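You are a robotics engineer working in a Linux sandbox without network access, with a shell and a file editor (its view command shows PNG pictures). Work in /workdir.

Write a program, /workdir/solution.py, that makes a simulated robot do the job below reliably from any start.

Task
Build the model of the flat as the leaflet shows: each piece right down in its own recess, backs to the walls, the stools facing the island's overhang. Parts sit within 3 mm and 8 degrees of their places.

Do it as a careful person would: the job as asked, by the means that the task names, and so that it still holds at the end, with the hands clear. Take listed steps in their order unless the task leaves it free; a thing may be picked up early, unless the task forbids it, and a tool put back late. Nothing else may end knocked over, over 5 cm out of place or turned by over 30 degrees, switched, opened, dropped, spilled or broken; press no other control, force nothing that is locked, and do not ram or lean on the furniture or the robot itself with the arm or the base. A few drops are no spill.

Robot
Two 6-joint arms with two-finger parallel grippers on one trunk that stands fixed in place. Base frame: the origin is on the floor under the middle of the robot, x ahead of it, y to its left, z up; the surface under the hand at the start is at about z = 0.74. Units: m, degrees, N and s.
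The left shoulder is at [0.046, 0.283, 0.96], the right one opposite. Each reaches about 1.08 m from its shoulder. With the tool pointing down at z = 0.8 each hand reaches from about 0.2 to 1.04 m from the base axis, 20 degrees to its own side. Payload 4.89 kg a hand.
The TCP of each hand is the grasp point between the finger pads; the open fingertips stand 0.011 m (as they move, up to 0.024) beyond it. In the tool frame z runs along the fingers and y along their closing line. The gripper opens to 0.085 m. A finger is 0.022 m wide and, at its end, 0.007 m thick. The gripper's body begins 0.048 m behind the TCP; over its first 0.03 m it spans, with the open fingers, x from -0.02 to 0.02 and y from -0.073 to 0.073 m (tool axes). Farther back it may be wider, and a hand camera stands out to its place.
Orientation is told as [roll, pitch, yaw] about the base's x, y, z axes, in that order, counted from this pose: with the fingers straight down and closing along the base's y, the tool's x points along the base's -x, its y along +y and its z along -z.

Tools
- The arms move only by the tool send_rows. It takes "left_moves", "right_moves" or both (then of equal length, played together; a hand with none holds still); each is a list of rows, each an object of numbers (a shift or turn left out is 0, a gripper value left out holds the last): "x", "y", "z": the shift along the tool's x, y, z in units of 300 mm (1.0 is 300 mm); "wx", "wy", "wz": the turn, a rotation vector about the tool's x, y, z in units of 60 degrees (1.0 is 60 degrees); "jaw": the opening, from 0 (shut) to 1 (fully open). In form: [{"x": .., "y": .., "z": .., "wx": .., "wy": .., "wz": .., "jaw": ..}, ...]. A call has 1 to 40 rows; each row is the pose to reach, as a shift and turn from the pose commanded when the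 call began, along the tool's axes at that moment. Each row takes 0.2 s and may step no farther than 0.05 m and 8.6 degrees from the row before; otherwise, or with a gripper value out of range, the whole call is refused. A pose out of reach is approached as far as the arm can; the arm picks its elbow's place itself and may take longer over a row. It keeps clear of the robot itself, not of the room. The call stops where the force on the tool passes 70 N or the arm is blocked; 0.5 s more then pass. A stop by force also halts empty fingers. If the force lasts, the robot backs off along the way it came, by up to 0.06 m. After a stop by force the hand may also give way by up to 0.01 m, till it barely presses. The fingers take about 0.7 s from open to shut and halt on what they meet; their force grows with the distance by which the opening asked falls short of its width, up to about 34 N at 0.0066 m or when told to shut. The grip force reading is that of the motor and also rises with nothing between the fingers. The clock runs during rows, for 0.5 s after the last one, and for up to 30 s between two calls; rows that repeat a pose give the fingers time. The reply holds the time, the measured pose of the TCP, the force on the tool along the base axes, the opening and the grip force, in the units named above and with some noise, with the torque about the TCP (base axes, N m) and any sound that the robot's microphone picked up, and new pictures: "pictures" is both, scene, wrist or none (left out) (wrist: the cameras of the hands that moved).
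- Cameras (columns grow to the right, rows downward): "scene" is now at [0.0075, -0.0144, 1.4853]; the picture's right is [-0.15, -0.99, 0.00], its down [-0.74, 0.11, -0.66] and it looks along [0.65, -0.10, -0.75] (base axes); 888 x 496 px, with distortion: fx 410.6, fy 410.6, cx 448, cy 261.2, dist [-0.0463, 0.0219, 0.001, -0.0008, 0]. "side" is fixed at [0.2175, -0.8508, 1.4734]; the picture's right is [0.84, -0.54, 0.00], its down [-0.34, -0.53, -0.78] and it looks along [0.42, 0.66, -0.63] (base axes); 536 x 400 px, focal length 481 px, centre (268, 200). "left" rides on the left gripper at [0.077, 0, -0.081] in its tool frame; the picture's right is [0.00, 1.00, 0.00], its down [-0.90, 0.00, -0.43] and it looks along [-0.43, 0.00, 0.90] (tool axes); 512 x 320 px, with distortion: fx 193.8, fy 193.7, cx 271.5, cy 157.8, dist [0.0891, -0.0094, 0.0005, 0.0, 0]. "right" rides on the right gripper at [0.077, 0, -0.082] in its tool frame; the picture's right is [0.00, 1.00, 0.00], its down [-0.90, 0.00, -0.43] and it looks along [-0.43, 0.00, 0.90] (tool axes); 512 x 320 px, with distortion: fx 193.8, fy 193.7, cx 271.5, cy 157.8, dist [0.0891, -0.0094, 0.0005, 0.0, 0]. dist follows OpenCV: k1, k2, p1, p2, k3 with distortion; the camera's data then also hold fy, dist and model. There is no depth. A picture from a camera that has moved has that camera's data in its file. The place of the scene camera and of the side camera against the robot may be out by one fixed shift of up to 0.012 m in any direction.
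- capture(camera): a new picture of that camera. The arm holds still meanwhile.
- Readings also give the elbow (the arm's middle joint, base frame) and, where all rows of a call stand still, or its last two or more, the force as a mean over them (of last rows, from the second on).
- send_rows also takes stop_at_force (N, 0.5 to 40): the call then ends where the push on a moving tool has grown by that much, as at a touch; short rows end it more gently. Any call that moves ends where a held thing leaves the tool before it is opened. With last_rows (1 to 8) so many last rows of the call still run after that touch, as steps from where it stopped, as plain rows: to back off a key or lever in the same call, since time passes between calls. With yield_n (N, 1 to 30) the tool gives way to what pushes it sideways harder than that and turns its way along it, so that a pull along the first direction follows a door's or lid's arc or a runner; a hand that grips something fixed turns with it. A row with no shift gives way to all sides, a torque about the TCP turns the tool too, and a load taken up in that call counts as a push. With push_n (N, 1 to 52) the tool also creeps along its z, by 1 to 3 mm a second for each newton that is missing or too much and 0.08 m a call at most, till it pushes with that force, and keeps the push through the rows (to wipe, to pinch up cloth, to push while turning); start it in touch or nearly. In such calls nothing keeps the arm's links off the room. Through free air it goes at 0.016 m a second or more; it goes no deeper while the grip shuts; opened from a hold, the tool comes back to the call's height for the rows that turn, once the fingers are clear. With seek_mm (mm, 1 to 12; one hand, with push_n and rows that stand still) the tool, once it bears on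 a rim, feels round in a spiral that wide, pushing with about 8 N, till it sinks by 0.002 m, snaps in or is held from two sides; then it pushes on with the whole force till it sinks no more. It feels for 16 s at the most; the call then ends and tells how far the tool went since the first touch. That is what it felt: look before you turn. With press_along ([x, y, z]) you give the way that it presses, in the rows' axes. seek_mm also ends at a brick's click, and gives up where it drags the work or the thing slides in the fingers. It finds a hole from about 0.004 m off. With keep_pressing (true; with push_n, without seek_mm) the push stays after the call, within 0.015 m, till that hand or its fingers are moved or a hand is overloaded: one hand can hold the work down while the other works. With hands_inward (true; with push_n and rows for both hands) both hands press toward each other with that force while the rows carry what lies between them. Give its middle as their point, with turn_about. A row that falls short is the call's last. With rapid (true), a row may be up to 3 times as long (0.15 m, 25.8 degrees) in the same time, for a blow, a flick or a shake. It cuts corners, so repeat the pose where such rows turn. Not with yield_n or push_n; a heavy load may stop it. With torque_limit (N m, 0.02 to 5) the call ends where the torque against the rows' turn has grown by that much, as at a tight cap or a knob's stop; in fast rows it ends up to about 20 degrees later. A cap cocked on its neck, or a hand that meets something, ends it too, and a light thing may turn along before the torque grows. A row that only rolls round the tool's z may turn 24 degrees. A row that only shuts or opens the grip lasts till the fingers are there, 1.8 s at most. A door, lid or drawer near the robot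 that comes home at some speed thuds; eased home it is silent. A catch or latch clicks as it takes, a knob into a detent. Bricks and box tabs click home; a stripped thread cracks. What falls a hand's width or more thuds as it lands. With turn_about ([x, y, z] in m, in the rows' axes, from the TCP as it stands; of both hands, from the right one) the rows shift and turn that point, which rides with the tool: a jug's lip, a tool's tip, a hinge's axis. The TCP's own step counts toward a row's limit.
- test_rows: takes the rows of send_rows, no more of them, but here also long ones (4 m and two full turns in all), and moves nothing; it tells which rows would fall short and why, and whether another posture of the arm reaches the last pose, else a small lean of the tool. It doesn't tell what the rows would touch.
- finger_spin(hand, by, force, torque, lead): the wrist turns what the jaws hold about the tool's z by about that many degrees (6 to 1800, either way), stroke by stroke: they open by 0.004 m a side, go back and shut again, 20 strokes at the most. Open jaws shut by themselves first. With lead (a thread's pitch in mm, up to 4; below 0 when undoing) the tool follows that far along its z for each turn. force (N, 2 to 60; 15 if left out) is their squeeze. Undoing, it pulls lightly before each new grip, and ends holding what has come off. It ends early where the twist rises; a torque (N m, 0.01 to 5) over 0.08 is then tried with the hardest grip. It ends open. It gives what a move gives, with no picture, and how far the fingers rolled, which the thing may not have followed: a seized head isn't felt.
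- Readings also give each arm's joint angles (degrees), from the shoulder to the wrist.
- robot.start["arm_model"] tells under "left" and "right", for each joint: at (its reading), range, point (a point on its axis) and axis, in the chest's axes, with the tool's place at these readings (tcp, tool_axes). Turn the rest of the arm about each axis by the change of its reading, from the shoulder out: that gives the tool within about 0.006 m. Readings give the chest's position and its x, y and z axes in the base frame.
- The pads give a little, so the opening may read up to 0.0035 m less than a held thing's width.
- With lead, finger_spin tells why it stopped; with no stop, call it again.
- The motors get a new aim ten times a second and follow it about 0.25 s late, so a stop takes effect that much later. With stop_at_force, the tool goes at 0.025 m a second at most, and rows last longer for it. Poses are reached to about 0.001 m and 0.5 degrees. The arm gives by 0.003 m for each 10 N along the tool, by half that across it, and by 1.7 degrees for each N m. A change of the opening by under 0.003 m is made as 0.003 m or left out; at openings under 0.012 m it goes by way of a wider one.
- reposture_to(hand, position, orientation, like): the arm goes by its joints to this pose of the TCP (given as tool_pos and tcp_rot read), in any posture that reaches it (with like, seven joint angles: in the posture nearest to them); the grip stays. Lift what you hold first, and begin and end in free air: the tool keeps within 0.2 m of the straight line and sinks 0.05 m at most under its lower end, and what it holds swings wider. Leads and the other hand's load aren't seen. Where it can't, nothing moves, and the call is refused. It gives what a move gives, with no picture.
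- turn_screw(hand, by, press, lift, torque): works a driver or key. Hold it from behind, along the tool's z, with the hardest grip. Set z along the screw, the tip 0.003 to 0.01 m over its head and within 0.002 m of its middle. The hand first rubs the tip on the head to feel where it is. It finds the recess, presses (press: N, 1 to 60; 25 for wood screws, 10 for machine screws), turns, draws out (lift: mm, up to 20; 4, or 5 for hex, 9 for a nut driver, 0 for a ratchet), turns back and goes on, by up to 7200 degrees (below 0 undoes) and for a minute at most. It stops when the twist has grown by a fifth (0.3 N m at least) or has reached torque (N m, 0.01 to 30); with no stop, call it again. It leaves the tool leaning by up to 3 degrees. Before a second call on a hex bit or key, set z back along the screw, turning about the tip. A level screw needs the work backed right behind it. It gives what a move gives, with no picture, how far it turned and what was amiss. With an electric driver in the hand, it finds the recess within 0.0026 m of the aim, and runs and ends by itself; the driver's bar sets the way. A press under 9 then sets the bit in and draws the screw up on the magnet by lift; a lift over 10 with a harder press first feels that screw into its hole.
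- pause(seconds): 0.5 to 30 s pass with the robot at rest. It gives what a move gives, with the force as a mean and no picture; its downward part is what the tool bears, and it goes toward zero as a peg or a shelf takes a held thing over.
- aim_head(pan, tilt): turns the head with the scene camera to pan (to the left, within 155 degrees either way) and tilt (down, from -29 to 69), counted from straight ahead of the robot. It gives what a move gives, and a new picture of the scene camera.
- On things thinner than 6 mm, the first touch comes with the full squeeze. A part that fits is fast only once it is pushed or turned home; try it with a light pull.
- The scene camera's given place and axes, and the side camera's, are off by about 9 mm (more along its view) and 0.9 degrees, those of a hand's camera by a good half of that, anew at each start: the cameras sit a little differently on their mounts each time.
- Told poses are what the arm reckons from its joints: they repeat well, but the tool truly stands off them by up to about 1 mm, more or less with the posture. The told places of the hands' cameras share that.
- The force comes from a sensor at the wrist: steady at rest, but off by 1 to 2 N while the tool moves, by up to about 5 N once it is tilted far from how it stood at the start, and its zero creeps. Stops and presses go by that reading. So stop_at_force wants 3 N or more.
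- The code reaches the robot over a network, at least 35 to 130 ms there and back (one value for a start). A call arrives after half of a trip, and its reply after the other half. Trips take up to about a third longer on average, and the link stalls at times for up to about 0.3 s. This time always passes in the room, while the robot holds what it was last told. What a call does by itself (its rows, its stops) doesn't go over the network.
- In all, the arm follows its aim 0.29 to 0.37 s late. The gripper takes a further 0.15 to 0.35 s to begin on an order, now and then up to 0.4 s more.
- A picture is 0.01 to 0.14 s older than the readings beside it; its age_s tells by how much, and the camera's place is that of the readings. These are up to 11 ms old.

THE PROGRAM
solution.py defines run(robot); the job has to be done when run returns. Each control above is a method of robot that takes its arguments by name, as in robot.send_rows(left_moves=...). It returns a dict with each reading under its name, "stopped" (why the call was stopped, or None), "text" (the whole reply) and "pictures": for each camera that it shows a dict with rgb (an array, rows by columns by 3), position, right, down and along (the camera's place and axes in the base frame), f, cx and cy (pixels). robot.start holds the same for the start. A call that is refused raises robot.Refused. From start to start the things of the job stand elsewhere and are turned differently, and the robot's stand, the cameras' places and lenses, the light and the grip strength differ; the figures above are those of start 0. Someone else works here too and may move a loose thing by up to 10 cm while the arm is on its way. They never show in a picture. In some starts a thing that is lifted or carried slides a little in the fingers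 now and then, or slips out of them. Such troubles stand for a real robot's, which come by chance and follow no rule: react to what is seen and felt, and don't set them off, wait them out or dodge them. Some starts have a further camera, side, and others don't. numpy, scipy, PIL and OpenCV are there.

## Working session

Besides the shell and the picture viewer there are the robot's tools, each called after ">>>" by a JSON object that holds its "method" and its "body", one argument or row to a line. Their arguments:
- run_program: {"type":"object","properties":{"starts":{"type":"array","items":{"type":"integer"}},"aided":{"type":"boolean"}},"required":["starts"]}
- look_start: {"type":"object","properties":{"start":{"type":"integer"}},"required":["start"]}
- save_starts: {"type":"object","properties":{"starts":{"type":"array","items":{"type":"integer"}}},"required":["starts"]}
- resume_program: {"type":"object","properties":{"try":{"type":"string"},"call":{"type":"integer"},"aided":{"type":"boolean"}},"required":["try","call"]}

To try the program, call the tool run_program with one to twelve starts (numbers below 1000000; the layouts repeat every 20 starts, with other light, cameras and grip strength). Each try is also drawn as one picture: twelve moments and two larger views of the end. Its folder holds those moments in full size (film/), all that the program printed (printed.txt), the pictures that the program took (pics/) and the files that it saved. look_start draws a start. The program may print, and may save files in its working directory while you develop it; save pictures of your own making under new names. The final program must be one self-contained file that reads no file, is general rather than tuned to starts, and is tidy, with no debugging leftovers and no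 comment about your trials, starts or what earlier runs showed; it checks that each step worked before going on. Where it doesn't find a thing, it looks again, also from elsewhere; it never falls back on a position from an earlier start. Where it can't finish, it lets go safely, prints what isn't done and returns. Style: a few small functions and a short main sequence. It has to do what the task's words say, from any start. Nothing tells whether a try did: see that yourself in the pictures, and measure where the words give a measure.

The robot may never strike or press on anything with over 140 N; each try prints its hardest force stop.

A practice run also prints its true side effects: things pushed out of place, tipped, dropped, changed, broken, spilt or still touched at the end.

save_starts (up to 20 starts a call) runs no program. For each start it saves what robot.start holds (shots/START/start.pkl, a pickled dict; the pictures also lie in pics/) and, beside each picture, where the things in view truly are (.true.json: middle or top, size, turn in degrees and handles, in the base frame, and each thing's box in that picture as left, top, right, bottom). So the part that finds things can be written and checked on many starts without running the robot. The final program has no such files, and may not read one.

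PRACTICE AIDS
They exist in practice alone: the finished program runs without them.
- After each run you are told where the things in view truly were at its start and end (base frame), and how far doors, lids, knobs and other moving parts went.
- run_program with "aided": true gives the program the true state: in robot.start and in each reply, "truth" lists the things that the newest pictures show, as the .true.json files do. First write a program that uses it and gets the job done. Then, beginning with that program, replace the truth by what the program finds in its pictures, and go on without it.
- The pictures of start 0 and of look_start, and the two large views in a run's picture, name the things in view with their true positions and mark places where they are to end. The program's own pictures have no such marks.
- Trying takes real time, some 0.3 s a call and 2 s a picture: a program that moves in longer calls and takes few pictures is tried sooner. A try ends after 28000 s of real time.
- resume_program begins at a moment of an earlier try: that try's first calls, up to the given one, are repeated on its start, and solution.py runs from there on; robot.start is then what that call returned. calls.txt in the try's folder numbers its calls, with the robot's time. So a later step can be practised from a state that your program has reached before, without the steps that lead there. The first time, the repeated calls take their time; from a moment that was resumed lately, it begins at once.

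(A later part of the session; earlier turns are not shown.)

>>> {"method": "run_program", "body": {
  "starts": [0,2,3,5,6,7,10,11],
  "aided": true
}}

```text
start 0: the program ran to its end; ended at 2299 s after 1049 calls; force stops 0; side effects: fm large table on the floor; picture: runs/016_start0/film.png
truly, at the start (base frame, m): model base middle [0.665, -0.151, 0.751], turned -87.0 degrees; model hob unit middle [0.433, -0.194, 0.761], turned -102.0 degrees; model fridge unit middle [0.503, -0.416, 0.772], turned 103.0 degrees; model island middle [0.502, -0.19, 0.768], turned -89.0 degrees; model stool middle [0.494, -0.108, 0.762], turned 66.0 degrees; model stool middle [0.435, 0.032, 0.762], turned 142.0 degrees; model tv unit middle [0.467, 0.14, 0.761], turned -79.0 degrees; model sofa middle [0.533, 0.196, 0.758], turned 79.0 degrees; large model table middle [0.437, -0.053, 0.752], turned 134.0 degrees; small model table middle [0.518, -0.034, 0.754], turned -132.0 degrees; model balcony wall middle [0.749, 0.221, 0.792], turned -108.0 degrees; model window wall middle [0.752, -0.534, 0.792], turned -67.0 degrees; panelled model wall middle [0.797, 0.205, 0.792], turned -108.0 degrees; blue model wall middle [0.654, 0.252, 0.792], turned -108.0 degrees; marble model wall middle [0.706, -0.553, 0.792], turned -67.0 degrees; cream model wall middle [0.702, 0.236, 0.792], turned -108.0 degrees
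truly, at the end (base frame, m): model base middle [0.665, -0.151, 0.751], turned -87.0 degrees; model hob unit middle [0.425, -0.289, 0.761], turned 17.0 degrees; model fridge unit middle [0.605, -0.28, 0.786], turned 93.0 degrees; model island middle [0.502, -0.19, 0.768], turned -89.0 degrees; model stool middle [0.494, -0.109, 0.762], turned 70.0 degrees; model stool middle [0.435, 0.032, 0.762], turned 142.0 degrees; model tv unit middle [0.733, -0.089, 0.775], turned -87.0 degrees; model sofa middle [0.599, -0.059, 0.772], turned 93.0 degrees; large model table middle [0.398, -0.058, 0.015], turned -82.0 degrees; small model table middle [0.644, -0.03, 0.768], turned 94.0 degrees; model balcony wall middle [0.655, 0.054, 0.794], turned 3.0 degrees; model window wall middle [0.675, -0.357, 0.794], turned 3.0 degrees; panelled model wall middle [0.747, -0.037, 0.794], turned -87.0 degrees; blue model wall middle [0.755, -0.223, 0.794], turned -87.0 degrees; marble model wall middle [0.759, -0.31, 0.794], turned -87.0 degrees; cream model wall middle [0.574, -0.035, 0.794], turned -87.0 degrees
Not in place: hob unit, island, stool, stool, large table
cpu 396 pics 342 troubles 75

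start 2: the program ran to its end; ended at 2368 s after 1103 calls; force stops 0; side effects: none; picture: runs/016_start2/film.png
truly, at the start (base frame, m): model base middle [0.644, -0.149, 0.751], turned -86.0 degrees; model hob unit middle [0.422, -0.343, 0.761], turned 125.0 degrees; model fridge unit middle [0.479, -0.512, 0.772], turned -1.0 degrees; model island middle [0.431, -0.21, 0.768], turned -165.0 degrees; model stool middle [0.492, -0.121, 0.762], turned 4.0 degrees; model stool middle [0.443, -0.045, 0.762], turned -113.0 degrees; model tv unit middle [0.478, 0.295, 0.761], turned 171.0 degrees; model sofa middle [0.399, 0.075, 0.758], turned -36.0 degrees; large model table middle [0.489, 0.181, 0.752], turned 47.0 degrees; small model table middle [0.412, -0.15, 0.754], turned 129.0 degrees; model balcony wall middle [0.705, 0.252, 0.792], turned -67.0 degrees; model window wall middle [0.704, -0.514, 0.792], turned -68.0 degrees; panelled model wall middle [0.751, 0.271, 0.792], turned -67.0 degrees; blue model wall middle [0.613, 0.213, 0.792], turned -67.0 degrees; marble model wall middle [0.658, -0.533, 0.792], turned -68.0 degrees; cream model wall middle [0.659, 0.233, 0.792], turned -67.0 degrees
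truly, at the end (base frame, m): model base middle [0.64, -0.15, 0.751], turned -84.0 degrees; model hob unit middle [0.676, -0.335, 0.775], turned -174.0 degrees; model fridge unit middle [0.588, -0.283, 0.786], turned 96.0 degrees; model island middle [0.691, -0.243, 0.782], turned 6.0 degrees; model stool middle [0.665, -0.21, 0.776], turned 6.0 degrees; model stool middle [0.708, -0.205, 0.776], turned 6.0 degrees; model tv unit middle [0.703, -0.084, 0.775], turned -84.0 degrees; model sofa middle [0.568, -0.062, 0.772], turned 97.0 degrees; large model table middle [0.619, -0.081, 0.766], turned 97.0 degrees; small model table middle [0.611, -0.031, 0.768], turned -86.0 degrees; model balcony wall middle [0.617, 0.054, 0.794], turned 6.0 degrees; model window wall middle [0.663, -0.355, 0.794], turned 6.0 degrees; panelled model wall middle [0.714, -0.03, 0.794], turned -83.0 degrees; blue model wall middle [0.734, -0.215, 0.794], turned -84.0 degrees; marble model wall middle [0.744, -0.301, 0.794], turned 97.0 degrees; cream model wall middle [0.542, -0.04, 0.794], turned -84.0 degrees
Not in place: brown wall
cpu 273 pics 280 troubles 25

start 3: the program did not end by itself; ended at 250 s after 123 calls; force stops 0; side effects: none; picture: runs/016_start3/film.png
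truly, at the start (base frame, m): model base middle [0.645, -0.306, 0.751], turned -91.0 degrees; model hob unit middle [0.555, -0.647, 0.761], turned -45.0 degrees; model fridge unit middle [0.516, -0.744, 0.772], turned 2.0 degrees; model island middle [0.501, -0.292, 0.768], turned -94.0 degrees; model stool middle [0.476, -0.156, 0.762], turned 86.0 degrees; model stool middle [0.441, -0.266, 0.762], turned 175.0 degrees; model tv unit middle [0.511, 0.112, 0.761], turned 1.0 degrees; model sofa middle [0.466, -0.022, 0.758], turned -112.0 degrees; large model table middle [0.544, 0.052, 0.752], turned 58.0 degrees; small model table middle [0.435, -0.112, 0.754], turned -30.0 degrees; model balcony wall middle [0.752, 0.078, 0.792], turned -123.0 degrees; model window wall middle [0.722, -0.667, 0.792], turned -91.0 degrees; panelled model wall middle [0.794, 0.051, 0.792], turned -123.0 degrees; blue model wall middle [0.667, 0.132, 0.792], turned -123.0 degrees; marble model wall middle [0.672, -0.666, 0.792], turned -91.0 degrees; cream model wall middle [0.709, 0.105, 0.792], turned -123.0 degrees
truly, at the end (base frame, m): model base middle [0.645, -0.306, 0.751], turned -91.0 degrees; model hob unit middle [0.621, -0.586, 0.765], turned -132.0 degrees; model fridge unit middle [0.576, -0.431, 0.786], turned 89.0 degrees; model island middle [0.501, -0.292, 0.768], turned -94.0 degrees; model stool middle [0.476, -0.156, 0.762], turned 86.0 degrees; model stool middle [0.441, -0.266, 0.762], turned 175.0 degrees; model tv unit middle [0.511, 0.112, 0.761], turned 1.0 degrees; model sofa middle [0.466, -0.022, 0.758], turned -112.0 degrees; large model table middle [0.544, 0.052, 0.752], turned 58.0 degrees; small model table middle [0.435, -0.112, 0.754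], turned -30.0 degrees; model balcony wall middle [0.752, 0.078, 0.792], turned -123.0 degrees; model window wall middle [0.722, -0.667, 0.792], turned -91.0 degrees; panelled model wall middle [0.794, 0.051, 0.792], turned -123.0 degrees; blue model wall middle [0.667, 0.132, 0.792], turned -123.0 degrees; marble model wall middle [0.672, -0.666, 0.792], turned -91.0 degrees; cream model wall middle [0.709, 0.105, 0.792], turned -123.0 degrees

start 5: the program did not end by itself; ended at 171 s after 79 calls; force stops 0; side effects: none; picture: runs/016_start5/film.png
truly, at the start (base frame, m): model base middle [0.624, -0.309, 0.751], turned -88.0 degrees; model hob unit middle [0.431, -0.435, 0.761], turned -37.0 degrees; model fridge unit middle [0.425, -0.644, 0.772], turned -54.0 degrees; model island middle [0.397, -0.315, 0.768], turned 119.0 degrees; model stool middle [0.475, -0.213, 0.762], turned 65.0 degrees; model stool middle [0.43, -0.137, 0.762], turned -11.0 degrees; model tv unit middle [0.452, 0.156, 0.761], turned 90.0 degrees; model sofa middle [0.463, 0.022, 0.758], turned 131.0 degrees; large model table middle [0.379, -0.028, 0.752], turned -60.0 degrees; small model table middle [0.466, -0.263, 0.754], turned 99.0 degrees; model balcony wall middle [0.686, 0.07, 0.792], turned -106.0 degrees; model window wall middle [0.581, -0.688, 0.792], turned -92.0 degrees; panelled model wall middle [0.734, 0.056, 0.792], turned -106.0 degrees; blue model wall middle [0.59, 0.097, 0.792], turned -106.0 degrees; marble model wall middle [0.531, -0.686, 0.792], turned -92.0 degrees; cream model wall middle [0.638, 0.083, 0.792], turned -106.0 degrees
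truly, at the end (base frame, m): model base middle [0.624, -0.309, 0.751], turned -88.0 degrees; model hob unit middle [0.405, -0.436, 0.762], turned -50.0 degrees; model fridge unit middle [0.491, -0.445, 0.752], turned 96.0 degrees; model island middle [0.397, -0.315, 0.768], turned 119.0 degrees; model stool middle [0.475, -0.213, 0.762], turned 65.0 degrees; model stool middle [0.43, -0.137, 0.762], turned -11.0 degrees; model tv unit middle [0.452, 0.156, 0.761], turned 90.0 degrees; model sofa middle [0.463, 0.022, 0.758], turned 131.0 degrees; large model table middle [0.379, -0.028, 0.752], turned -60.0 degrees; small model table middle [0.466, -0.263, 0.754], turned 99.0 degrees; model balcony wall middle [0.686, 0.07, 0.792], turned -106.0 degrees; model window wall middle [0.581, -0.688, 0.792], turned -92.0 degrees; panelled model wall middle [0.734, 0.056, 0.792], turned -106.0 degrees; blue model wall middle [0.59, 0.097, 0.792], turned -106.0 degrees; marble model wall middle [0.531, -0.686, 0.792], turned -92.0 degrees; cream model wall middle [0.638, 0.083, 0.792], turned -106.0 degrees

start 6: the program ran to its end; ended at 3130 s after 1343 calls; force stops 0; side effects: none; picture: runs/016_start6/film.png
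truly, at the start (base frame, m): model base middle [0.673, -0.099, 0.751], turned -87.0 degrees; model hob unit middle [0.489, -0.321, 0.761], turned -75.0 degrees; model fridge unit middle [0.523, -0.55, 0.772], turned 10.0 degrees; model island middle [0.49, -0.14, 0.768], turned -99.0 degrees; model stool middle [0.468, -0.038, 0.762], turned -88.0 degrees; model stool middle [0.495, 0.061, 0.762], turned -88.0 degrees; model tv unit middle [0.548, 0.342, 0.761], turned -147.0 degrees; model sofa middle [0.501, 0.158, 0.758], turned 111.0 degrees; large model table middle [0.448, 0.034, 0.752], turned 117.0 degrees; small model table middle [0.505, -0.217, 0.754], turned 155.0 degrees; model balcony wall middle [0.797, 0.298, 0.792], turned -64.0 degrees; model window wall middle [0.705, -0.48, 0.792], turned -86.0 degrees; panelled model wall middle [0.842, 0.32, 0.792], turned -64.0 degrees; blue model wall middle [0.707, 0.254, 0.792], turned -64.0 degrees; marble model wall middle [0.655, -0.484, 0.792], turned -86.0 degrees; cream model wall middle [0.752, 0.276, 0.792], turned -64.0 degrees
truly, at the end (base frame, m): model base middle [0.674, -0.098, 0.751], turned -88.0 degrees; model hob unit middle [0.696, -0.285, 0.775], turned -178.0 degrees; model fridge unit middle [0.613, -0.226, 0.786], turned 92.0 degrees; model island middle [0.719, -0.194, 0.782], turned 2.0 degrees; model stool middle [0.738, -0.157, 0.776], turned 2.0 degrees; model stool middle [0.694, -0.159, 0.776], turned 2.0 degrees; model tv unit middle [0.742, -0.035, 0.775], turned -87.0 degrees; model sofa middle [0.609, -0.005, 0.772], turned 92.0 degrees; large model table middle [0.658, -0.027, 0.766], turned 2.0 degrees; small model table middle [0.653, 0.023, 0.768], turned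 92.0 degrees; model balcony wall middle [0.667, 0.107, 0.794], turned 2.0 degrees; model window wall middle [0.682, -0.302, 0.794], turned 2.0 degrees; panelled model wall middle [0.756, 0.016, 0.794], turned -88.0 degrees; blue model wall middle [0.796, -0.175, 0.762], turned -90.0 degrees; marble model wall middle [0.801, -0.258, 0.766], turned 90.0 degrees; cream model wall middle [0.583, 0.02, 0.794], turned 92.0 degrees
Not in place: marble wall, blue wall, brown wall
cpu 616 pics 446 troubles 49

start 7: the program ran to its end; ended at 2448 s after 1184 calls; force stops 0; side effects: none; picture: runs/016_start7/film.png
truly, at the start (base frame, m): model base middle [0.531, -0.146, 0.751], turned -91.0 degrees; model hob unit middle [0.265, -0.137, 0.761], turned -79.0 degrees; model fridge unit middle [0.429, -0.554, 0.772], turned 67.0 degrees; model island middle [0.372, -0.163, 0.768], turned -87.0 degrees; model stool middle [0.373, -0.041, 0.762], turned -25.0 degrees; model stool middle [0.322, 0.022, 0.762], turned -136.0 degrees; model tv unit middle [0.399, 0.384, 0.761], turned 0.0 degrees; model sofa middle [0.261, 0.086, 0.758], turned -90.0 degrees; large model table middle [0.373, 0.181, 0.752], turned -93.0 degrees; small model table middle [0.374, -0.355, 0.754], turned 104.0 degrees; model balcony wall middle [0.611, 0.234, 0.792], turned -98.0 degrees; model window wall middle [0.603, -0.507, 0.792], turned -98.0 degrees; panelled model wall middle [0.66, 0.227, 0.792], turned -98.0 degrees; blue model wall middle [0.511, 0.247, 0.792], turned -98.0 degrees; marble model wall middle [0.553, -0.5, 0.792], turned -98.0 degrees; cream model wall middle [0.561, 0.24, 0.792], turned -98.0 degrees
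truly, at the end (base frame, m): model base middle [0.531, -0.145, 0.751], turned -91.0 degrees; model hob unit middle [0.543, -0.332, 0.775], turned 179.0 degrees; model fridge unit middle [0.463, -0.27, 0.786], turned 89.0 degrees; model island middle [0.57, -0.244, 0.782], turned -1.0 degrees; model stool middle [0.548, -0.207, 0.776], turned -1.0 degrees; model stool middle [0.592, -0.208, 0.776], turned -1.0 degrees; model tv unit middle [0.602, -0.087, 0.775], turned -90.0 degrees; model sofa middle [0.47, -0.048, 0.772], turned 89.0 degrees; large model table middle [0.518, -0.074, 0.766], turned -91.0 degrees; small model table middle [0.517, -0.023, 0.768], turned 179.0 degrees; model balcony wall middle [0.535, 0.061, 0.794], turned 179.0 degrees; model window wall middle [0.527, -0.351, 0.794], turned 179.0 degrees; panelled model wall middle [0.619, -0.036, 0.794], turned -91.0 degrees; blue model wall middle [0.616, -0.222, 0.794], turned -91.0 degrees; marble model wall middle [0.615, -0.309, 0.794], turned -91.0 degrees; cream model wall middle [0.447, -0.024, 0.794], turned -91.0 degrees
All pieces sit in their recesses.
cpu 240 pics 322 troubles 20

start 10: the program ran to its end; ended at 2421 s after 1035 calls; force stops 0; side effects: none; picture: runs/016_start10/film.png
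truly, at the start (base frame, m): model base middle [0.667, -0.158, 0.751], turned -93.0 degrees; model hob unit middle [0.438, -0.401, 0.761], turned -80.0 degrees; model fridge unit middle [0.553, -0.575, 0.772], turned 77.0 degrees; model island middle [0.461, -0.164, 0.768], turned -143.0 degrees; model stool middle [0.522, -0.046, 0.762], turned -28.0 degrees; model stool middle [0.495, 0.043, 0.762], turned -146.0 degrees; model tv unit middle [0.598, 0.145, 0.761], turned -108.0 degrees; model sofa middle [0.485, 0.142, 0.758], turned 27.0 degrees; large model table middle [0.459, 0.215, 0.752], turned 91.0 degrees; small model table middle [0.499, -0.256, 0.754], turned 129.0 degrees; model balcony wall middle [0.777, 0.21, 0.792], turned -81.0 degrees; model window wall middle [0.697, -0.513, 0.792], turned -75.0 degrees; panelled model wall middle [0.827, 0.218, 0.792], turned -81.0 degrees; blue model wall middle [0.679, 0.194, 0.792], turned -81.0 degrees; marble model wall middle [0.649, -0.526, 0.792], turned -75.0 degrees; cream model wall middle [0.728, 0.202, 0.792], turned -81.0 degrees
truly, at the end (base frame, m): model base middle [0.666, -0.158, 0.751], turned -93.0 degrees; model hob unit middle [0.67, -0.346, 0.775], turned 177.0 degrees; model fridge unit middle [0.594, -0.281, 0.786], turned 87.0 degrees; model island middle [0.701, -0.258, 0.782], turned -4.0 degrees; model stool middle [0.68, -0.222, 0.776], turned -3.0 degrees; model stool middle [0.724, -0.223, 0.776], turned -3.0 degrees; model tv unit middle [0.74, -0.103, 0.775], turned -93.0 degrees; model sofa middle [0.61, -0.059, 0.772], turned 87.0 degrees; large model table middle [0.657, -0.086, 0.766], turned 178.0 degrees; small model table middle [0.658, -0.035, 0.768],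 turned -93.0 degrees; model balcony wall middle [0.766, 0.209, 0.791], turned -81.0 degrees; model window wall middle [0.654, -0.364, 0.794], turned -3.0 degrees; panelled model wall middle [0.759, -0.052, 0.794], turned 87.0 degrees; blue model wall middle [0.748, -0.239, 0.794], turned 87.0 degrees; marble model wall middle [0.742, -0.325, 0.794], turned -93.0 degrees; cream model wall middle [0.587, -0.033, 0.794], turned -93.0 degrees
Not in place: balcony wall
cpu 319 pics 279 troubles 27

start 11: the program ran to its end; ended at 1759 s after 843 calls; force stops 0; side effects: none; picture: runs/016_start11/film.png
truly, at the start (base frame, m): model base middle [0.623, -0.291, 0.751], turned -91.0 degrees; model hob unit middle [0.422, -0.475, 0.761], turned -170.0 degrees; model fridge unit middle [0.469, -0.602, 0.772], turned -58.0 degrees; model island middle [0.455, -0.366, 0.768], turned -72.0 degrees; model stool middle [0.464, -0.199, 0.762], turned -55.0 degrees; model stool middle [0.464, -0.265, 0.762], turned 52.0 degrees; model tv unit middle [0.49, 0.0, 0.761], turned 106.0 degrees; model sofa middle [0.408, -0.106, 0.758], turned 43.0 degrees; large model table middle [0.787, -0.029, 0.752], turned -153.0 degrees; small model table middle [0.379, -0.284, 0.754], turned -148.0 degrees; model balcony wall middle [0.656, 0.09, 0.792], turned -90.0 degrees; model window wall middle [0.67, -0.682, 0.792], turned -127.0 degrees; panelled model wall middle [0.706, 0.09, 0.792], turned -90.0 degrees; blue model wall middle [0.556, 0.09, 0.792], turned -90.0 degrees; marble model wall middle [0.63, -0.651, 0.792], turned -127.0 degrees; cream model wall middle [0.606, 0.09, 0.792], turned -90.0 degrees
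truly, at the end (base frame, m): model base middle [0.623, -0.291, 0.751], turned -91.0 degrees; model hob unit middle [0.635, -0.479, 0.775], turned 179.0 degrees; model fridge unit middle [0.555, -0.416, 0.786], turned 89.0 degrees; model island middle [0.662, -0.39, 0.782], turned -1.0 degrees; model stool middle [0.684, -0.354, 0.776], turned -1.0 degrees; model stool middle [0.639, -0.354, 0.776], turned 0.0 degrees; model tv unit middle [0.694, -0.232, 0.775], turned -91.0 degrees; model sofa middle [0.561, -0.195, 0.772], turned 89.0 degrees; large model table middle [0.61, -0.219, 0.766], turned -91.0 degrees; small model table middle [0.609, -0.169, 0.768], turned -91.0 degrees; model balcony wall middle [0.625, -0.086, 0.794], turned -1.0 degrees; model window wall middle [0.62, -0.497, 0.794], turned 179.0 degrees; panelled model wall middle [0.71, -0.181, 0.794], turned -91.0 degrees; blue model wall middle [0.708, -0.367, 0.794], turned 89.0 degrees; marble model wall middle [0.707, -0.454, 0.794], turned 89.0 degrees; cream model wall middle [0.538, -0.17, 0.794], turned -91.0 degrees
All pieces sit in their recesses.
cpu 200 pics 237 troubles 13
```

```bash
cd /workdir; ls runs/016_start3 runs/016_start5; tail -3 runs/016_start3/calls.txt | cut -c1-250; tail -2 runs/016_start5/calls.txt | cut -c1-250; cat runs/016_start3/printed.txt; for s in 0 2 6 7 10 11; do echo == $s; grep TROUBLE runs/016_start$s/notes.txt | grep -v dropped | cut -c8-100 | sed 's/stopped in row.*//' | uniq -c; done
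```

```text
runs/016_start3:
calls.txt
film
film.png
mounts.pkl
pics
printed.txt
solution.py

runs/016_start5:
calls.txt
film
film.png
mounts.pkl
pics
printed.txt
solution.py
121 245.2 s capture
122 249.6 s send_rows
123 249.7 s capture
78 170.7 s send_rows
79 170.8 s capture
== 0
     13 TROUBLE hob unit: the left arm fell short
     14 TROUBLE island: the left arm fell short
     28 TROUBLE stool: the left arm fell short
      1 TROUBLE tv unit: the right arm fell short
      1 TROUBLE small table: the fingers did not shut on it
     13 TROUBLE large table: no hand gets near enough to see it
== 2
      1 TROUBLE small table: the fingers did not shut on it
      1 TROUBLE window wall: no grip on it is free
     11 TROUBLE brown wall: the fingers did not shut on it
      1 TROUBLE brown wall: it is no longer where it was
      2 TROUBLE brown wall: the fingers did not shut on it
== 6
      3 TROUBLE marble wall: no grip on it is free
     10 TROUBLE marble wall: no hand gets near enough to see it
      4 TROUBLE blue wall: the fingers did not shut on it
      1 TROUBLE blue wall: the right arm fell short
      4 TROUBLE blue wall: no grip on it is free
      1 TROUBLE blue wall: the right arm fell short
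      2 TROUBLE blue wall: no grip on it is free
      2 TROUBLE balcony wall: the fingers did not shut on it
     13 TROUBLE brown wall: no grip on it is free
== 7
      1 TROUBLE stool: the right arm fell short
      1 TROUBLE blue wall: the right arm fell short
      8 TROUBLE window wall: the right arm was stopped: 
== 10
      1 TROUBLE panelled wall: it is no longer where it was
      1 TROUBLE panelled wall: it does not go into its recess
      2 TROUBLE panelled wall: it is no longer where it was
      1 TROUBLE panelled wall: it does not go into its recess
      2 TROUBLE panelled wall: it is no longer where it was
      1 TROUBLE window wall: the fingers did not shut on it
      1 TROUBLE balcony wall: the fingers did not shut on it
     13 TROUBLE balcony wall: no grip on it is free
== 11
      1 TROUBLE hob unit: it is no longer where it was
      1 TROUBLE cream wall: the right arm was stopped: 
```

```bash
cd /workdir; free -m; dmesg 2>/dev/null | tail -3; cat /sys/fs/cgroup/memory.events /sys/fs/cgroup/memory.max /sys/fs/cgroup/memory.peak 2>/dev/null; dev/nt 016_start0 150 330 | grep -v " base \|unmoved\|seat" | cut -c1-150 | head -40; dev/nt 016_start0 0 3000 | grep -A14 "grip tv unit" | head -30 | cut -c1-150
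```

```text
               total        used        free      shared  buff/cache   available
Mem:            3984         354        3629          13         229        3630
Swap:              0           0           0
p30  154.8 locate fridge unit [ 604.6 -279.8 753.9 -0. -0. 92.6] m0.92 a0.84 g0.79
p30  154.8 truth [-0.4 0.2 -0.1] yaw 0 tilt 0 0
p30  154.8 RESULT fridge unit True
p32  163.5 locate hob unit [ 432.6 -193.4 740. -0. -0. -102.3] m0.79 a0.87 g0.75
p32  163.5 truth [-0.6 0.6 0.6] yaw 0 tilt 0 0
p32  163.5 grip hob unit right [ -0. -0. -44.4 0. 0. -180. ] 38.0
p33  171.5 track [ 0.2 -0.8 -0.1 0. -0. -0. ] m0.90 a0.95
p33  177.7 shut 24.1 [-0.3 0.3 0.2]
p34  177.7 gripped [ 0. 0.4 -44.6 0. -0. -179.9] [ 0.5 0.4 -0.1] 0.93
p34  184.9 DROP hob unit [ 544.8 -245.4 874.9 -49.8 0.2 -141.8]
p34  186.9 TROUBLE hob unit: dropped
p36  194.5 locate hob unit [ 424.6 -288.2 783.2 180. -0. 17.3] m0.81 a0.70 g0.80
p36  194.5 truth [-0.4 0.9 0.6] yaw 0 tilt 180 180
p38  205.5 locate hob unit [ 424.1 -288.6 783.2 -180. 0. 17. ] m0.81 a0.88 g0.78
p38  205.5 truth [-0.9 0.5 0.5] yaw 0 tilt 180 180
p38  205.5 hand over left 4.7 4.7 24.3 [ 431.5 -286.2 793. 0. -40.2 17. ] [560. 31.4 842.1 0. 49.9 90. ] [560. -14.6 864.9 0. 49.9 -90. ]
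p38  220.5 TROUBLE hob unit: the left arm fell short
p40  235.1 locate hob unit [ 424.1 -288.7 783.2 180. 0. 17. ] m0.81 a0.89 g0.78
p40  235.1 truth [-0.9 0.4 0.5] yaw 0 tilt 180 180
p40  235.1 hand over left 4.7 4.8 24.3 [ 388.4 -299.4 784.3 -0. -34.7 17. ] [560. 20.9 889.2 0. 52.5 90. ] [560. -12. 849.8 0. -52.5 90. ]
p40  248.3 TROUBLE hob unit: the left arm fell short
p40  249.5 TROUBLE hob unit: the left arm fell short
p40  250.8 TROUBLE hob unit: the left arm fell short
p40  252.0 TROUBLE hob unit: the left arm fell short
p40  253.2 TROUBLE hob unit: the left arm fell short
p40  254.4 TROUBLE hob unit: the left arm fell short
p40  255.7 TROUBLE hob unit: the left arm fell short
p40  256.9 TROUBLE hob unit: the left arm fell short
p40  258.1 TROUBLE hob unit: the left arm fell short
p40  259.2 TROUBLE hob unit: the left arm fell short
p40  260.4 TROUBLE hob unit: the left arm fell short
p40  261.7 TROUBLE hob unit: the left arm fell short
p40  261.7 RESULT hob unit False
p40  262.9 TROUBLE island: the left arm fell short
p40  264.1 TROUBLE island: the left arm fell short
p40  265.4 TROUBLE island: the left arm fell short
p40  266.6 TROUBLE island: the left arm fell short
p40  267.8 TROUBLE island: the left arm fell short
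p40  269.1 TROUBLE island: the left arm fell short
p40  270.3 TROUBLE island: the left arm fell short
p58  498.3 grip tv unit right [ -0. -0. -36.7 0. 0. -180. ] 30.0
p59  505.1 track [-0.8 -0.3 -0. 0. -0. -0. ] m0.92 a0.95
p59  511.5 shut 16.0 [-0.4 -0.1 -0.2]
p60  511.5 gripped [ -0.3 0.3 -36.4 0. 0. 179.8] [-0.5 0.3 -0. ] 0.91
p60  519.6 TROUBLE tv unit: the right arm fell short
p60  532.2 stop stopped in row 14 (right hand): force [-0.3, -0.5, 0.5]
p60  532.2 set down [492.8 226.3 740.2 0.1 0.1 -96.1]
p62  546.1 locate tv unit [493.4 226. 740. 0. 0. -96. ] m0.85 a0.94 g0.78
p62  546.1 truth [-0.6 1. -0.5] yaw 0 tilt 0 0
p62  546.1 seat [325.6 229.1 13.5]
p62  546.1 grip tv unit right [ -0. -0. -36.7 0. 0. -180. ] 30.0
p63  552.6 track [-0.4 -0.4 -0. 0. -0. -0.2] m0.91 a0.94
p63  559.2 shut 16.0 [-0.5 -0.1 0.7]
p64  559.2 gripped [ -0.1 0.5 -37.2 0. 0. 180. ] [-0.2 0.5 -0. ] 0.88
p65  566.6 unmoved 0.89 0.9 [-0. -0.1 0. 0. 0. -0.1]
p65  566.6 held [ 0. 0. 0. -0. 0. 0.] 0.89
p65  566.6 base [ 664.3 -150.5 -87.4] 0.95
p66  569.2 unmoved 0.92 0.92 [-0. -0.1 -0. 0. -0.1 0. ]
p66  569.2 held [ 0. 0. 0. -0. 0. 0.] 0.92
p66  569.2 base [ 664.2 -150.5 -87.4] 0.96
p66  572.7 stop stopped in row 13 (right hand): force [-0.3, -1.0, -0.2]
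p66  572.7 touch -1.2 -1.4
p66  578.5 stop stopped in row 8 (right hand): force [-3.6, -0.2, 1.0]
p66  578.5 down -7.8
p68  591.8 base [ 664.5 -150.7 -87.4] 0.99
```

```bash
cd /workdir; ls; wc -l src/*; cat build.sh; cat src/a_geometry.py src/b_kit.py
```

```text
build.sh
dev
pics
runs
shots
solution.py
src
src_v14
src_v15
start0
view
  169 src/a_geometry.py
  111 src/b_kit.py
  163 src/c_a_vision.py
  231 src/c_z_search.py
  182 src/d_arm.py
  529 src/e_job.py
   19 src/f_main.py
   45 src/y_spy.py
    1 src/z_dev.py
   25 src/z_drop.py
 1475 total
#!/bin/bash
cd /workdir/src; cat a_*.py b_*.py c_*.py d_*.py e_*.py f_*.py y_spy.py ${1:-z_dev.py} > ../solution.py
"""Builds the model flat. Lengths are in mm, angles in degrees, poses are 4x4 matrices in the robot's base frame."""
from contextlib import suppress
from dataclasses import dataclass
from functools import cached_property
from itertools import product

import cv2
import numpy as np
from numpy.linalg import inv, norm
from scipy.spatial import ConvexHull
from scipy.spatial.transform import Rotation

RANDOM = np.random.default_rng(0)


class Trouble(Exception):
    """A step did not work out."""


class Lost(Trouble):
    """A piece is nowhere to be seen."""


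# ---------------------------------------------------------------- geometry

def frame(x=0.0, y=0.0, z=0.0, roll=0.0, pitch=0.0, yaw=0.0):
    """A pose from its coordinates; arrays of coordinates give a stack of poses."""
    values = np.stack(np.broadcast_arrays(x, y, z, roll, pitch, yaw), -1).astype(float)
    pose = np.tile(np.eye(4), values.shape[:-1] + (1, 1))
    pose[..., :3, :3] = Rotation.from_euler("xyz", values[..., 3:].reshape(-1, 3), degrees=True).as_matrix().reshape(pose[..., :3, :3].shape)
    pose[..., :3, 3] = values[..., :3]
    return pose


def coords(pose):
    return np.r_[pose[:3, 3], Rotation.from_matrix(pose[:3, :3]).as_euler("xyz", degrees=True)]


def carry(pose, points):
    moved = np.atleast_2d(points) @ np.swapaxes(pose[..., :3, :3], -1, -2) + pose[..., None, :3, 3]
    return moved if np.ndim(points) > 1 else moved[..., 0, :]


def unit(v):
    return v / np.maximum(norm(v, axis=-1, keepdims=True), 1e-9)


def tilt(pose):
    return np.degrees(np.arccos(np.clip(pose[..., 2, 2], -1, 1)))


def at_height(pose, z):
    return frame(z=z - pose[..., 2, 3]) @ pose


def span(low, high, step):
    return np.arange(low, high + step / 2, step)


def wrap(angle):
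    return (angle + 180) % 360 - 180


def grid(*axes):
    return np.stack(np.meshgrid(*axes, indexing="ij"), -1).reshape(-1, len(axes))


def spaced(length, step):
    n = max(1, round(length / step))
    return (np.arange(n) + 0.5) / n


def box(colour, x0, x1, y0, y1, z0, z1, radius=0.0):
    return colour, np.array([[x0, y0], [x1, y0], [x1, y1], [x0, y1]], float), z0, z1, radius


def disc(colour, radius, z0, z1):
    a = np.arange(24) * np.pi / 12
    return colour, radius * np.c_[np.cos(a), np.sin(a)], z0, z1, 0.0


def bounds(parts):
    return np.array([[np.r_[outline.min(0), z0], np.r_[outline.max(0), z1]] for _, outline, z0, z1, _ in parts])


DIRECTIONS = frame(0, 0, 0, 0, np.degrees(np.arccos(1 - 2 * spaced(200, 1))), 137.5 * np.arange(200))[:, :3, 2]


class Shape:
    """A body made of upright convex prisms, with sample points along its edges."""

    def __init__(self, parts, step=2.0):
        self.parts = parts
        planes, self.first, edges = [], [], []
        up = np.array([0.0, 0, 1])
        for colour, outline, z0, z1, radius in parts:
            ring = np.c_[outline, np.zeros(len(outline))]
            out = np.cross(unit(np.roll(ring, -1, 0) - ring), up)
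            self.first.append(len(planes))
            planes += [np.r_[n, n @ p] for n, p in zip(out, ring)] + [np.r_[up, z1], np.r_[-up, -z0]]
            for a, b, n, before in zip(ring, np.roll(ring, -1, 0), out, np.roll(out, 1, 0)):
                lines = [(a + z1 * up, b + z1 * up, n, up), (a + z0 * up, b + z0 * up, n, -up), (a + z0 * up, a + z1 * up, n, before)]
                trim = radius + 0.75 if len(ring) == 4 else 0
                for p, q, n1, n2 in lines[:0 if colour == "glass" else 1 if z1 - z0 < 0.5 else 3 if len(ring) == 4 else 2]:
                    length, along = norm(q - p) - 2 * trim, unit(q - p)
                    if length > 0.5:
                        t = trim + length * spaced(length, step if length > 10 else step / 2)[:, None]
                        edges.append(np.c_[p + t * along - radius * (n1 + n2), np.tile(np.r_[along, n1, n2, radius, length / len(t)], (len(t), 1))])
        self.planes, self.edges = np.array(planes), np.vstack(edges)
        self.shrink = np.repeat([0.15 + 0.3 * p[4] for p in parts], np.diff(self.first + [len(planes)]))
        self.bounds = bounds(parts)
        self.low, self.high = self.bounds[:, 0].min(0), self.bounds[:, 1].max(0)
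        self.middle, self.corners = (self.low + self.high) / 2, grid(*zip(self.low, self.high))

    @cached_property
    def skin(self):
        """Samples of the surface: their homogeneous points as columns, their colours, and the area that each shows toward each of DIRECTIONS."""
        size, faces = self.high - self.low, []
        step = np.sqrt(size @ np.roll(size, 1) / 300)
        for (colour, outline, *_), (low, high) in zip(self.parts, self.bounds):
            for axis, side in product(range(3), (0, 1)):
                shares = grid(*([side] if i == axis else spaced(high[i] - low[i], step) for i in range(3)))
                normal, area = np.eye(3)[axis] * (2 * side - 1), np.prod(np.delete(high - low, axis)) / len(shares)
                if len(outline) > 4:
                    shares[:, :2] = 0.5 + (shares[:, :2] - 0.5) * np.sqrt(1 - 2 * (shares[:, 1::-1] - 0.5) ** 2)
                if area > step ** 2 / 40:
                    faces += [(at + 0.03 * normal, list(COLOURS).index(colour), area * normal) for at in low + shares * (high - low)]
        at, colour, area = map(np.array, zip(*faces))
        shown = np.array([np.maximum(area @ way, 0) * ~self.hides(at, at + 1000 * way, 0.15) for way in DIRECTIONS])
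        keep = shown.any(0)
        return np.float32(np.insert(at[keep], 3, 1, 1).T), np.int32(colour[keep]), np.float32(shown[:, keep])

    def entries(self, starts, ends, grow=0.0):
        """For each line from start to end and each part, the share of the line after which it enters the part; 2 where it misses."""
        normals, offsets = self.planes[:, :3].T.astype(np.float32), (self.planes[:, 3] - self.shrink + grow).astype(np.float32)
        a, b = (np.float32(points).reshape(-1, 3) @ normals - offsets for points in (starts, ends))
        t = a / np.where(a == b, 1e-9, a - b)
        enter = np.maximum.reduceat(np.where(a > 0, np.where(b > 0, 2, t), 0), self.first, axis=1)
        leave = np.minimum.reduceat(np.where((a <= 0) & (b > 0), t, 1), self.first, axis=1)
        return np.where(enter < leave, enter, 2)

    def gap(self, points):
        """About how far each point lies outside the bounding box; negative inside."""
        return np.maximum(self.low - points, points - self.high).max(-1)

    def hides(self, points, eye, grow=0.0):
        return (self.entries(points, eye, grow) < 2).any(1)

    def outline(self, eye):
        """The edge samples that show from the eye: their points, the stretch of edge that each stands for, and whether it is a mere crease."""
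        at, along, n1, n2, radius, length = np.split(self.edges, [3, 6, 9, 12, 13], axis=1)
        look = unit(eye - at)
        facing = ((n1 * look).sum(1) > 0).astype(int) + ((n2 * look).sum(1) > 0)
        side = unit(np.cross(along, look))
        at = at + radius * side * np.sign((side * (n1 + n2)).sum(1, keepdims=True))
        seen = np.where(radius[:, 0] > 0, facing == 1, facing > 0) & ~self.hides(at, eye)
        return at[seen], (along * length)[seen], facing[seen] == 2


def cloud(boxes, step):
    """Points that fill the given boxes."""
    return np.vstack([grid(*(np.linspace(a, b, 2 + int((b - a) / step)) for a, b in zip(low, high))) for low, high in boxes])


def clearance(points, bodies):
    """The least gap between the points and (shape, pose) bodies."""
    return min((shape.gap(carry(inv(pose), points)).min() for shape, pose in bodies), default=99.0)


# ---------------------------------------------------------------- the kit and its leaflet

# Colours against the table's, in logarithms: red over green, blue over green and brightness; then how far the first two vary and shade lowers the third.
COLOURS = {"green": (0, 0, 0.1, 0.045, 0.04, 0.9), "pale": (0.21, 0.05, 0.5, 0.035, 0.045, 0.55), "white": (0.19, 0.09, 0.65, 0.04, 0.05, 0.6),
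           "blue": (0, 0.28, 0.4, 0.08, 0.06, 0.6), "slate": (-0.17, 0.39, -0.2, 0.13, 0.07, 0.55), "navy": (-0.2, 0.8, -0.6, 0.2, 0.16, 0.8),
           "wood": (0.35, -0.22, 0.2, 0.055, 0.13, 0.7), "taupe": (0.25, -0.02, 0.15, 0.04, 0.055, 0.55), "grey": (0.17, 0.14, 0, 0.035, 0.04, 0.3),
           "black": (0.18, 0.12, -1, 0.1, 0.1, 0.8), "cream": (0.27, -0.11, 0.4, 0.045, 0.08, 0.7), "tan": (0.35, -0.18, 0, 0.07, 0.14, 0.7),
           "floor": (0.38, -0.15, -0.5, 0.12, 0.22, 0.8), "glass": (-0.02, 0.14, 0.35, 0.07, 0.07, 0.6)}


def plinth(length, width):
    return box("wood", -length / 2, length / 2, -width / 2, width / 2, 0, 8)


def legs(half, top):
    return [box("wood", x - 1, x + 1, y - 1, y + 1, 8, top, 0.99) for x in (-half, half) for y in (-half, half)]


def wall(colour, length, *panes):
    glass = [box("glass", -half, half, -4.1, 4.1, low, high) for half, low, high in panes]
    return [box(colour, -length / 2, length / 2, -4, 4, 0, 80), box("grey", 1 - length / 2, length / 2 - 1, -3, 3, 79.8, 80.1), *glass]


# A piece's origin is under its middle, x runs along it and its front faces -y.
SHAPES = {kind: Shape(parts) for kind, parts in {
    "fridge unit": [plinth(146, 24), box("blue", -73, 0, -12, 12, 8, 64), box("blue", 0, 73, -12, 12, 52, 64), box("white", 0, 73, 9.5, 12, 8, 52),
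                    box("blue", 33.6, 37, -12, 10, 8, 52), box("blue", 70, 73, -12, 10, 8, 52)],
    "hob unit": [plinth(126, 24), box("blue", -63, 63, -12, 12, 8, 40.3), box("white", -63, 63, -12, 12, 40.3, 43),
                 box("black", -52, -28, -9, 9, 42.9, 43.3), box("black", -51, -29, -12.3, -11, 16, 38)],
    "island": [plinth(74, 36), box("blue", -36, 36, -18, 8, 8, 40.3), box("white", -37, 37, -18, 18, 40.3, 43),
               box("grey", -21.7, -3.9, -15.3, -2.2, 42.9, 43.3), box("wood", -13, -11, 0, 2, 43, 57, 0.99)],
    "stool": [plinth(18, 18), box("taupe", -8.8, 8.8, -8.8, 8.8, 28, 35, 2), box("taupe", -8.8, 8.8, 5, 9, 34, 44, 1.5), *legs(6, 28)],
    "sofa": [plinth(98, 32), box("navy", -49, 49, -16, 16, 8, 21, 1.5), box("navy", -49, 49, 7, 16, 21, 36, 3), box("navy", -49, -41, -16, 7, 21, 35, 3),
             box("navy", 41, 49, -16, 7, 21, 35, 3), box("navy", -40, 40, -14.5, 7, 21, 25.5, 2)],
    "tv unit": [plinth(70, 16), box("white", -35, 35, -8, 8, 8, 27), box("wood", -28, -22, 0, 6, 27, 43, 2.9)],
    "small table": [plinth(22, 22), disc("white", 11, 26, 29), *legs(6, 26)],
    "large table": [plinth(30, 30), disc("white", 15, 22, 25), *legs(8.7, 22)],
    "panelled wall": wall("white", 198), "marble wall": wall("white", 96, (16, 49, 67)), "blue wall": wall("slate", 70),
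    "window wall": wall("white", 158, (20, 49, 72)), "balcony wall": wall("white", 158, (62, 20, 71)),
    "brown wall": wall("tan", 160), "cream wall": wall("cream", 178),
}.items()}
for kind, shape in SHAPES.items():
    if kind.endswith("wall"):
        shape.edges = shape.edges[shape.edges[:, 2] != 80]  # the rim round the cap is too thin to measure by
SIZE = {kind: shape.bounds[0, 1, :2] * 2 for kind, shape in SHAPES.items()}

# The leaflet's steps in order: each piece with the middle of its recess on the base and its turn there.
STEPS = [("fridge unit", 126, -66, 180), ("hob unit", 187, 15, -90), ("island", 98, 41, 90), ("stool", 62, 62, 90), ("stool", 62, 18, 90),
         ("sofa", -96, -62, 180), ("tv unit", -60, 70, 0), ("small table", -122, -16, 0), ("large table", -72, -14, 0),
         ("panelled wall", -111, 86, 0), ("marble wall", 162, 86, 0), ("blue wall", 75, 86, 0), ("window wall", 206, 0, -90),
         ("balcony wall", -206, 0, 90), ("brown wall", 130, -86, 180), ("cream wall", -121, -86, 180)]

# Ways to take a piece from above: the turn of the hand against the piece and the height of the fingertips over its foot.
GRIPS = {"fridge unit": [(0, 40)], "hob unit": [(0, 20)], "island": [(0, 20), (90, 24)], "stool": [(90, 20)], "sofa": [(0, 12)],
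         "tv unit": [(0, 12), (90, 12)], "small table": [(0, 13)], "large table": [(0, 12)], "brown wall": [(0, 65.5)]}
TABLE_Z, BASE_Z, RACKED_Z, RECESS_DEPTH = 740.0, 762.0, 752.0, 8.0


def is_wall(kind):
    return kind.endswith("wall")


def is_table(kind):
    return kind.endswith("table")


def like_turns(kind):
    """The turns about the upright after which a piece is the same again."""
    return (0, 180) if is_wall(kind) else (0, 90, 180, 270) if is_table(kind) else (0,)


def recess(kind, x, y, yaw):
    a, b = (SIZE[kind][::-1] if yaw % 180 else SIZE[kind]) / 2 + 0.4
    return box("floor", x - a, x + a, y - b, y + b, -0.4, 0)


BASE = Shape([box("pale", -220, 220, -102, 102, -0.45, -0.05)] + [recess(*step) for step in STEPS], 4.0)
BOARD = Shape(BASE.parts + [box("floor", -220, 220, -102, 102, -22, -8), box("pale", -220, 220, -102, 102, -8, -0.2)], 50.0)
RACKS = {Shape([box("wood", -105, 105, -100, 100, 0, 22)], 6.0): {"blue wall": -75, "cream wall": -25, "balcony wall": 25, "panelled wall": 75},
         Shape([box("wood", -95, 95, -75, 75, 0, 22)], 6.0): {"marble wall": -50, "window wall": 0, "brown wall": 50}}
LEAFLET = Shape([box("pale", -215, 215, 0, 312, -6, 0)], 10.0)


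def loaded(rack, slots):
    """A rack together with the walls that stand in it, given as {kind: y}."""
    lift = RACKED_Z - TABLE_Z
    return Shape(rack.parts + [(colour, outline + [0, y], z0 + lift, z1 + lift, 0) for kind, y in slots.items() for colour, outline, z0, z1, _ in SHAPES[kind].parts], 6.0)


def tip_depth(width):
    """How far the fingertips stand beyond the grasp point."""
    return np.sqrt(57.15 ** 2 - (width / 2 - 5.3) ** 2) - 32.4


def hand_parts(width):
    """The fingers and palm in the hand's frame: z points to the wrist, y along the closing line, the camera is at -x."""
    gap, tip = width / 2, -tip_depth(width)
    parts = [box("black", -20, 20, -45, 45, 57, 80)]
    for y0, y1, x, z0, z1 in ((gap, gap + 7, 11, 0, 38), (gap + 6, gap + 13, 7, 2, 36), (gap + 2, gap + 20, 19, 37, 62), (gap / 2 + 6, gap / 2 + 52, 19, 60, 95)):
        parts += [box("black", -x, x, y0, y1, tip + z0, tip + z1), box("black", -x, x, -y1, -y0, tip + z0, tip + z1)]
    return parts


CAMERA_AND_WRIST = [box("black", -112, -40, -45, 45, 64, 130), box("black", -45, 55, -45, 45, 64, 180), box("black", -60, 60, -60, 60, 180, 300)]


def hand_cloud(width):
    """Points that fill the hand with its camera and wrist."""
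    return np.vstack([cloud(bounds(hand_parts(width)), 11), cloud(bounds(CAMERA_AND_WRIST), 24)])
```

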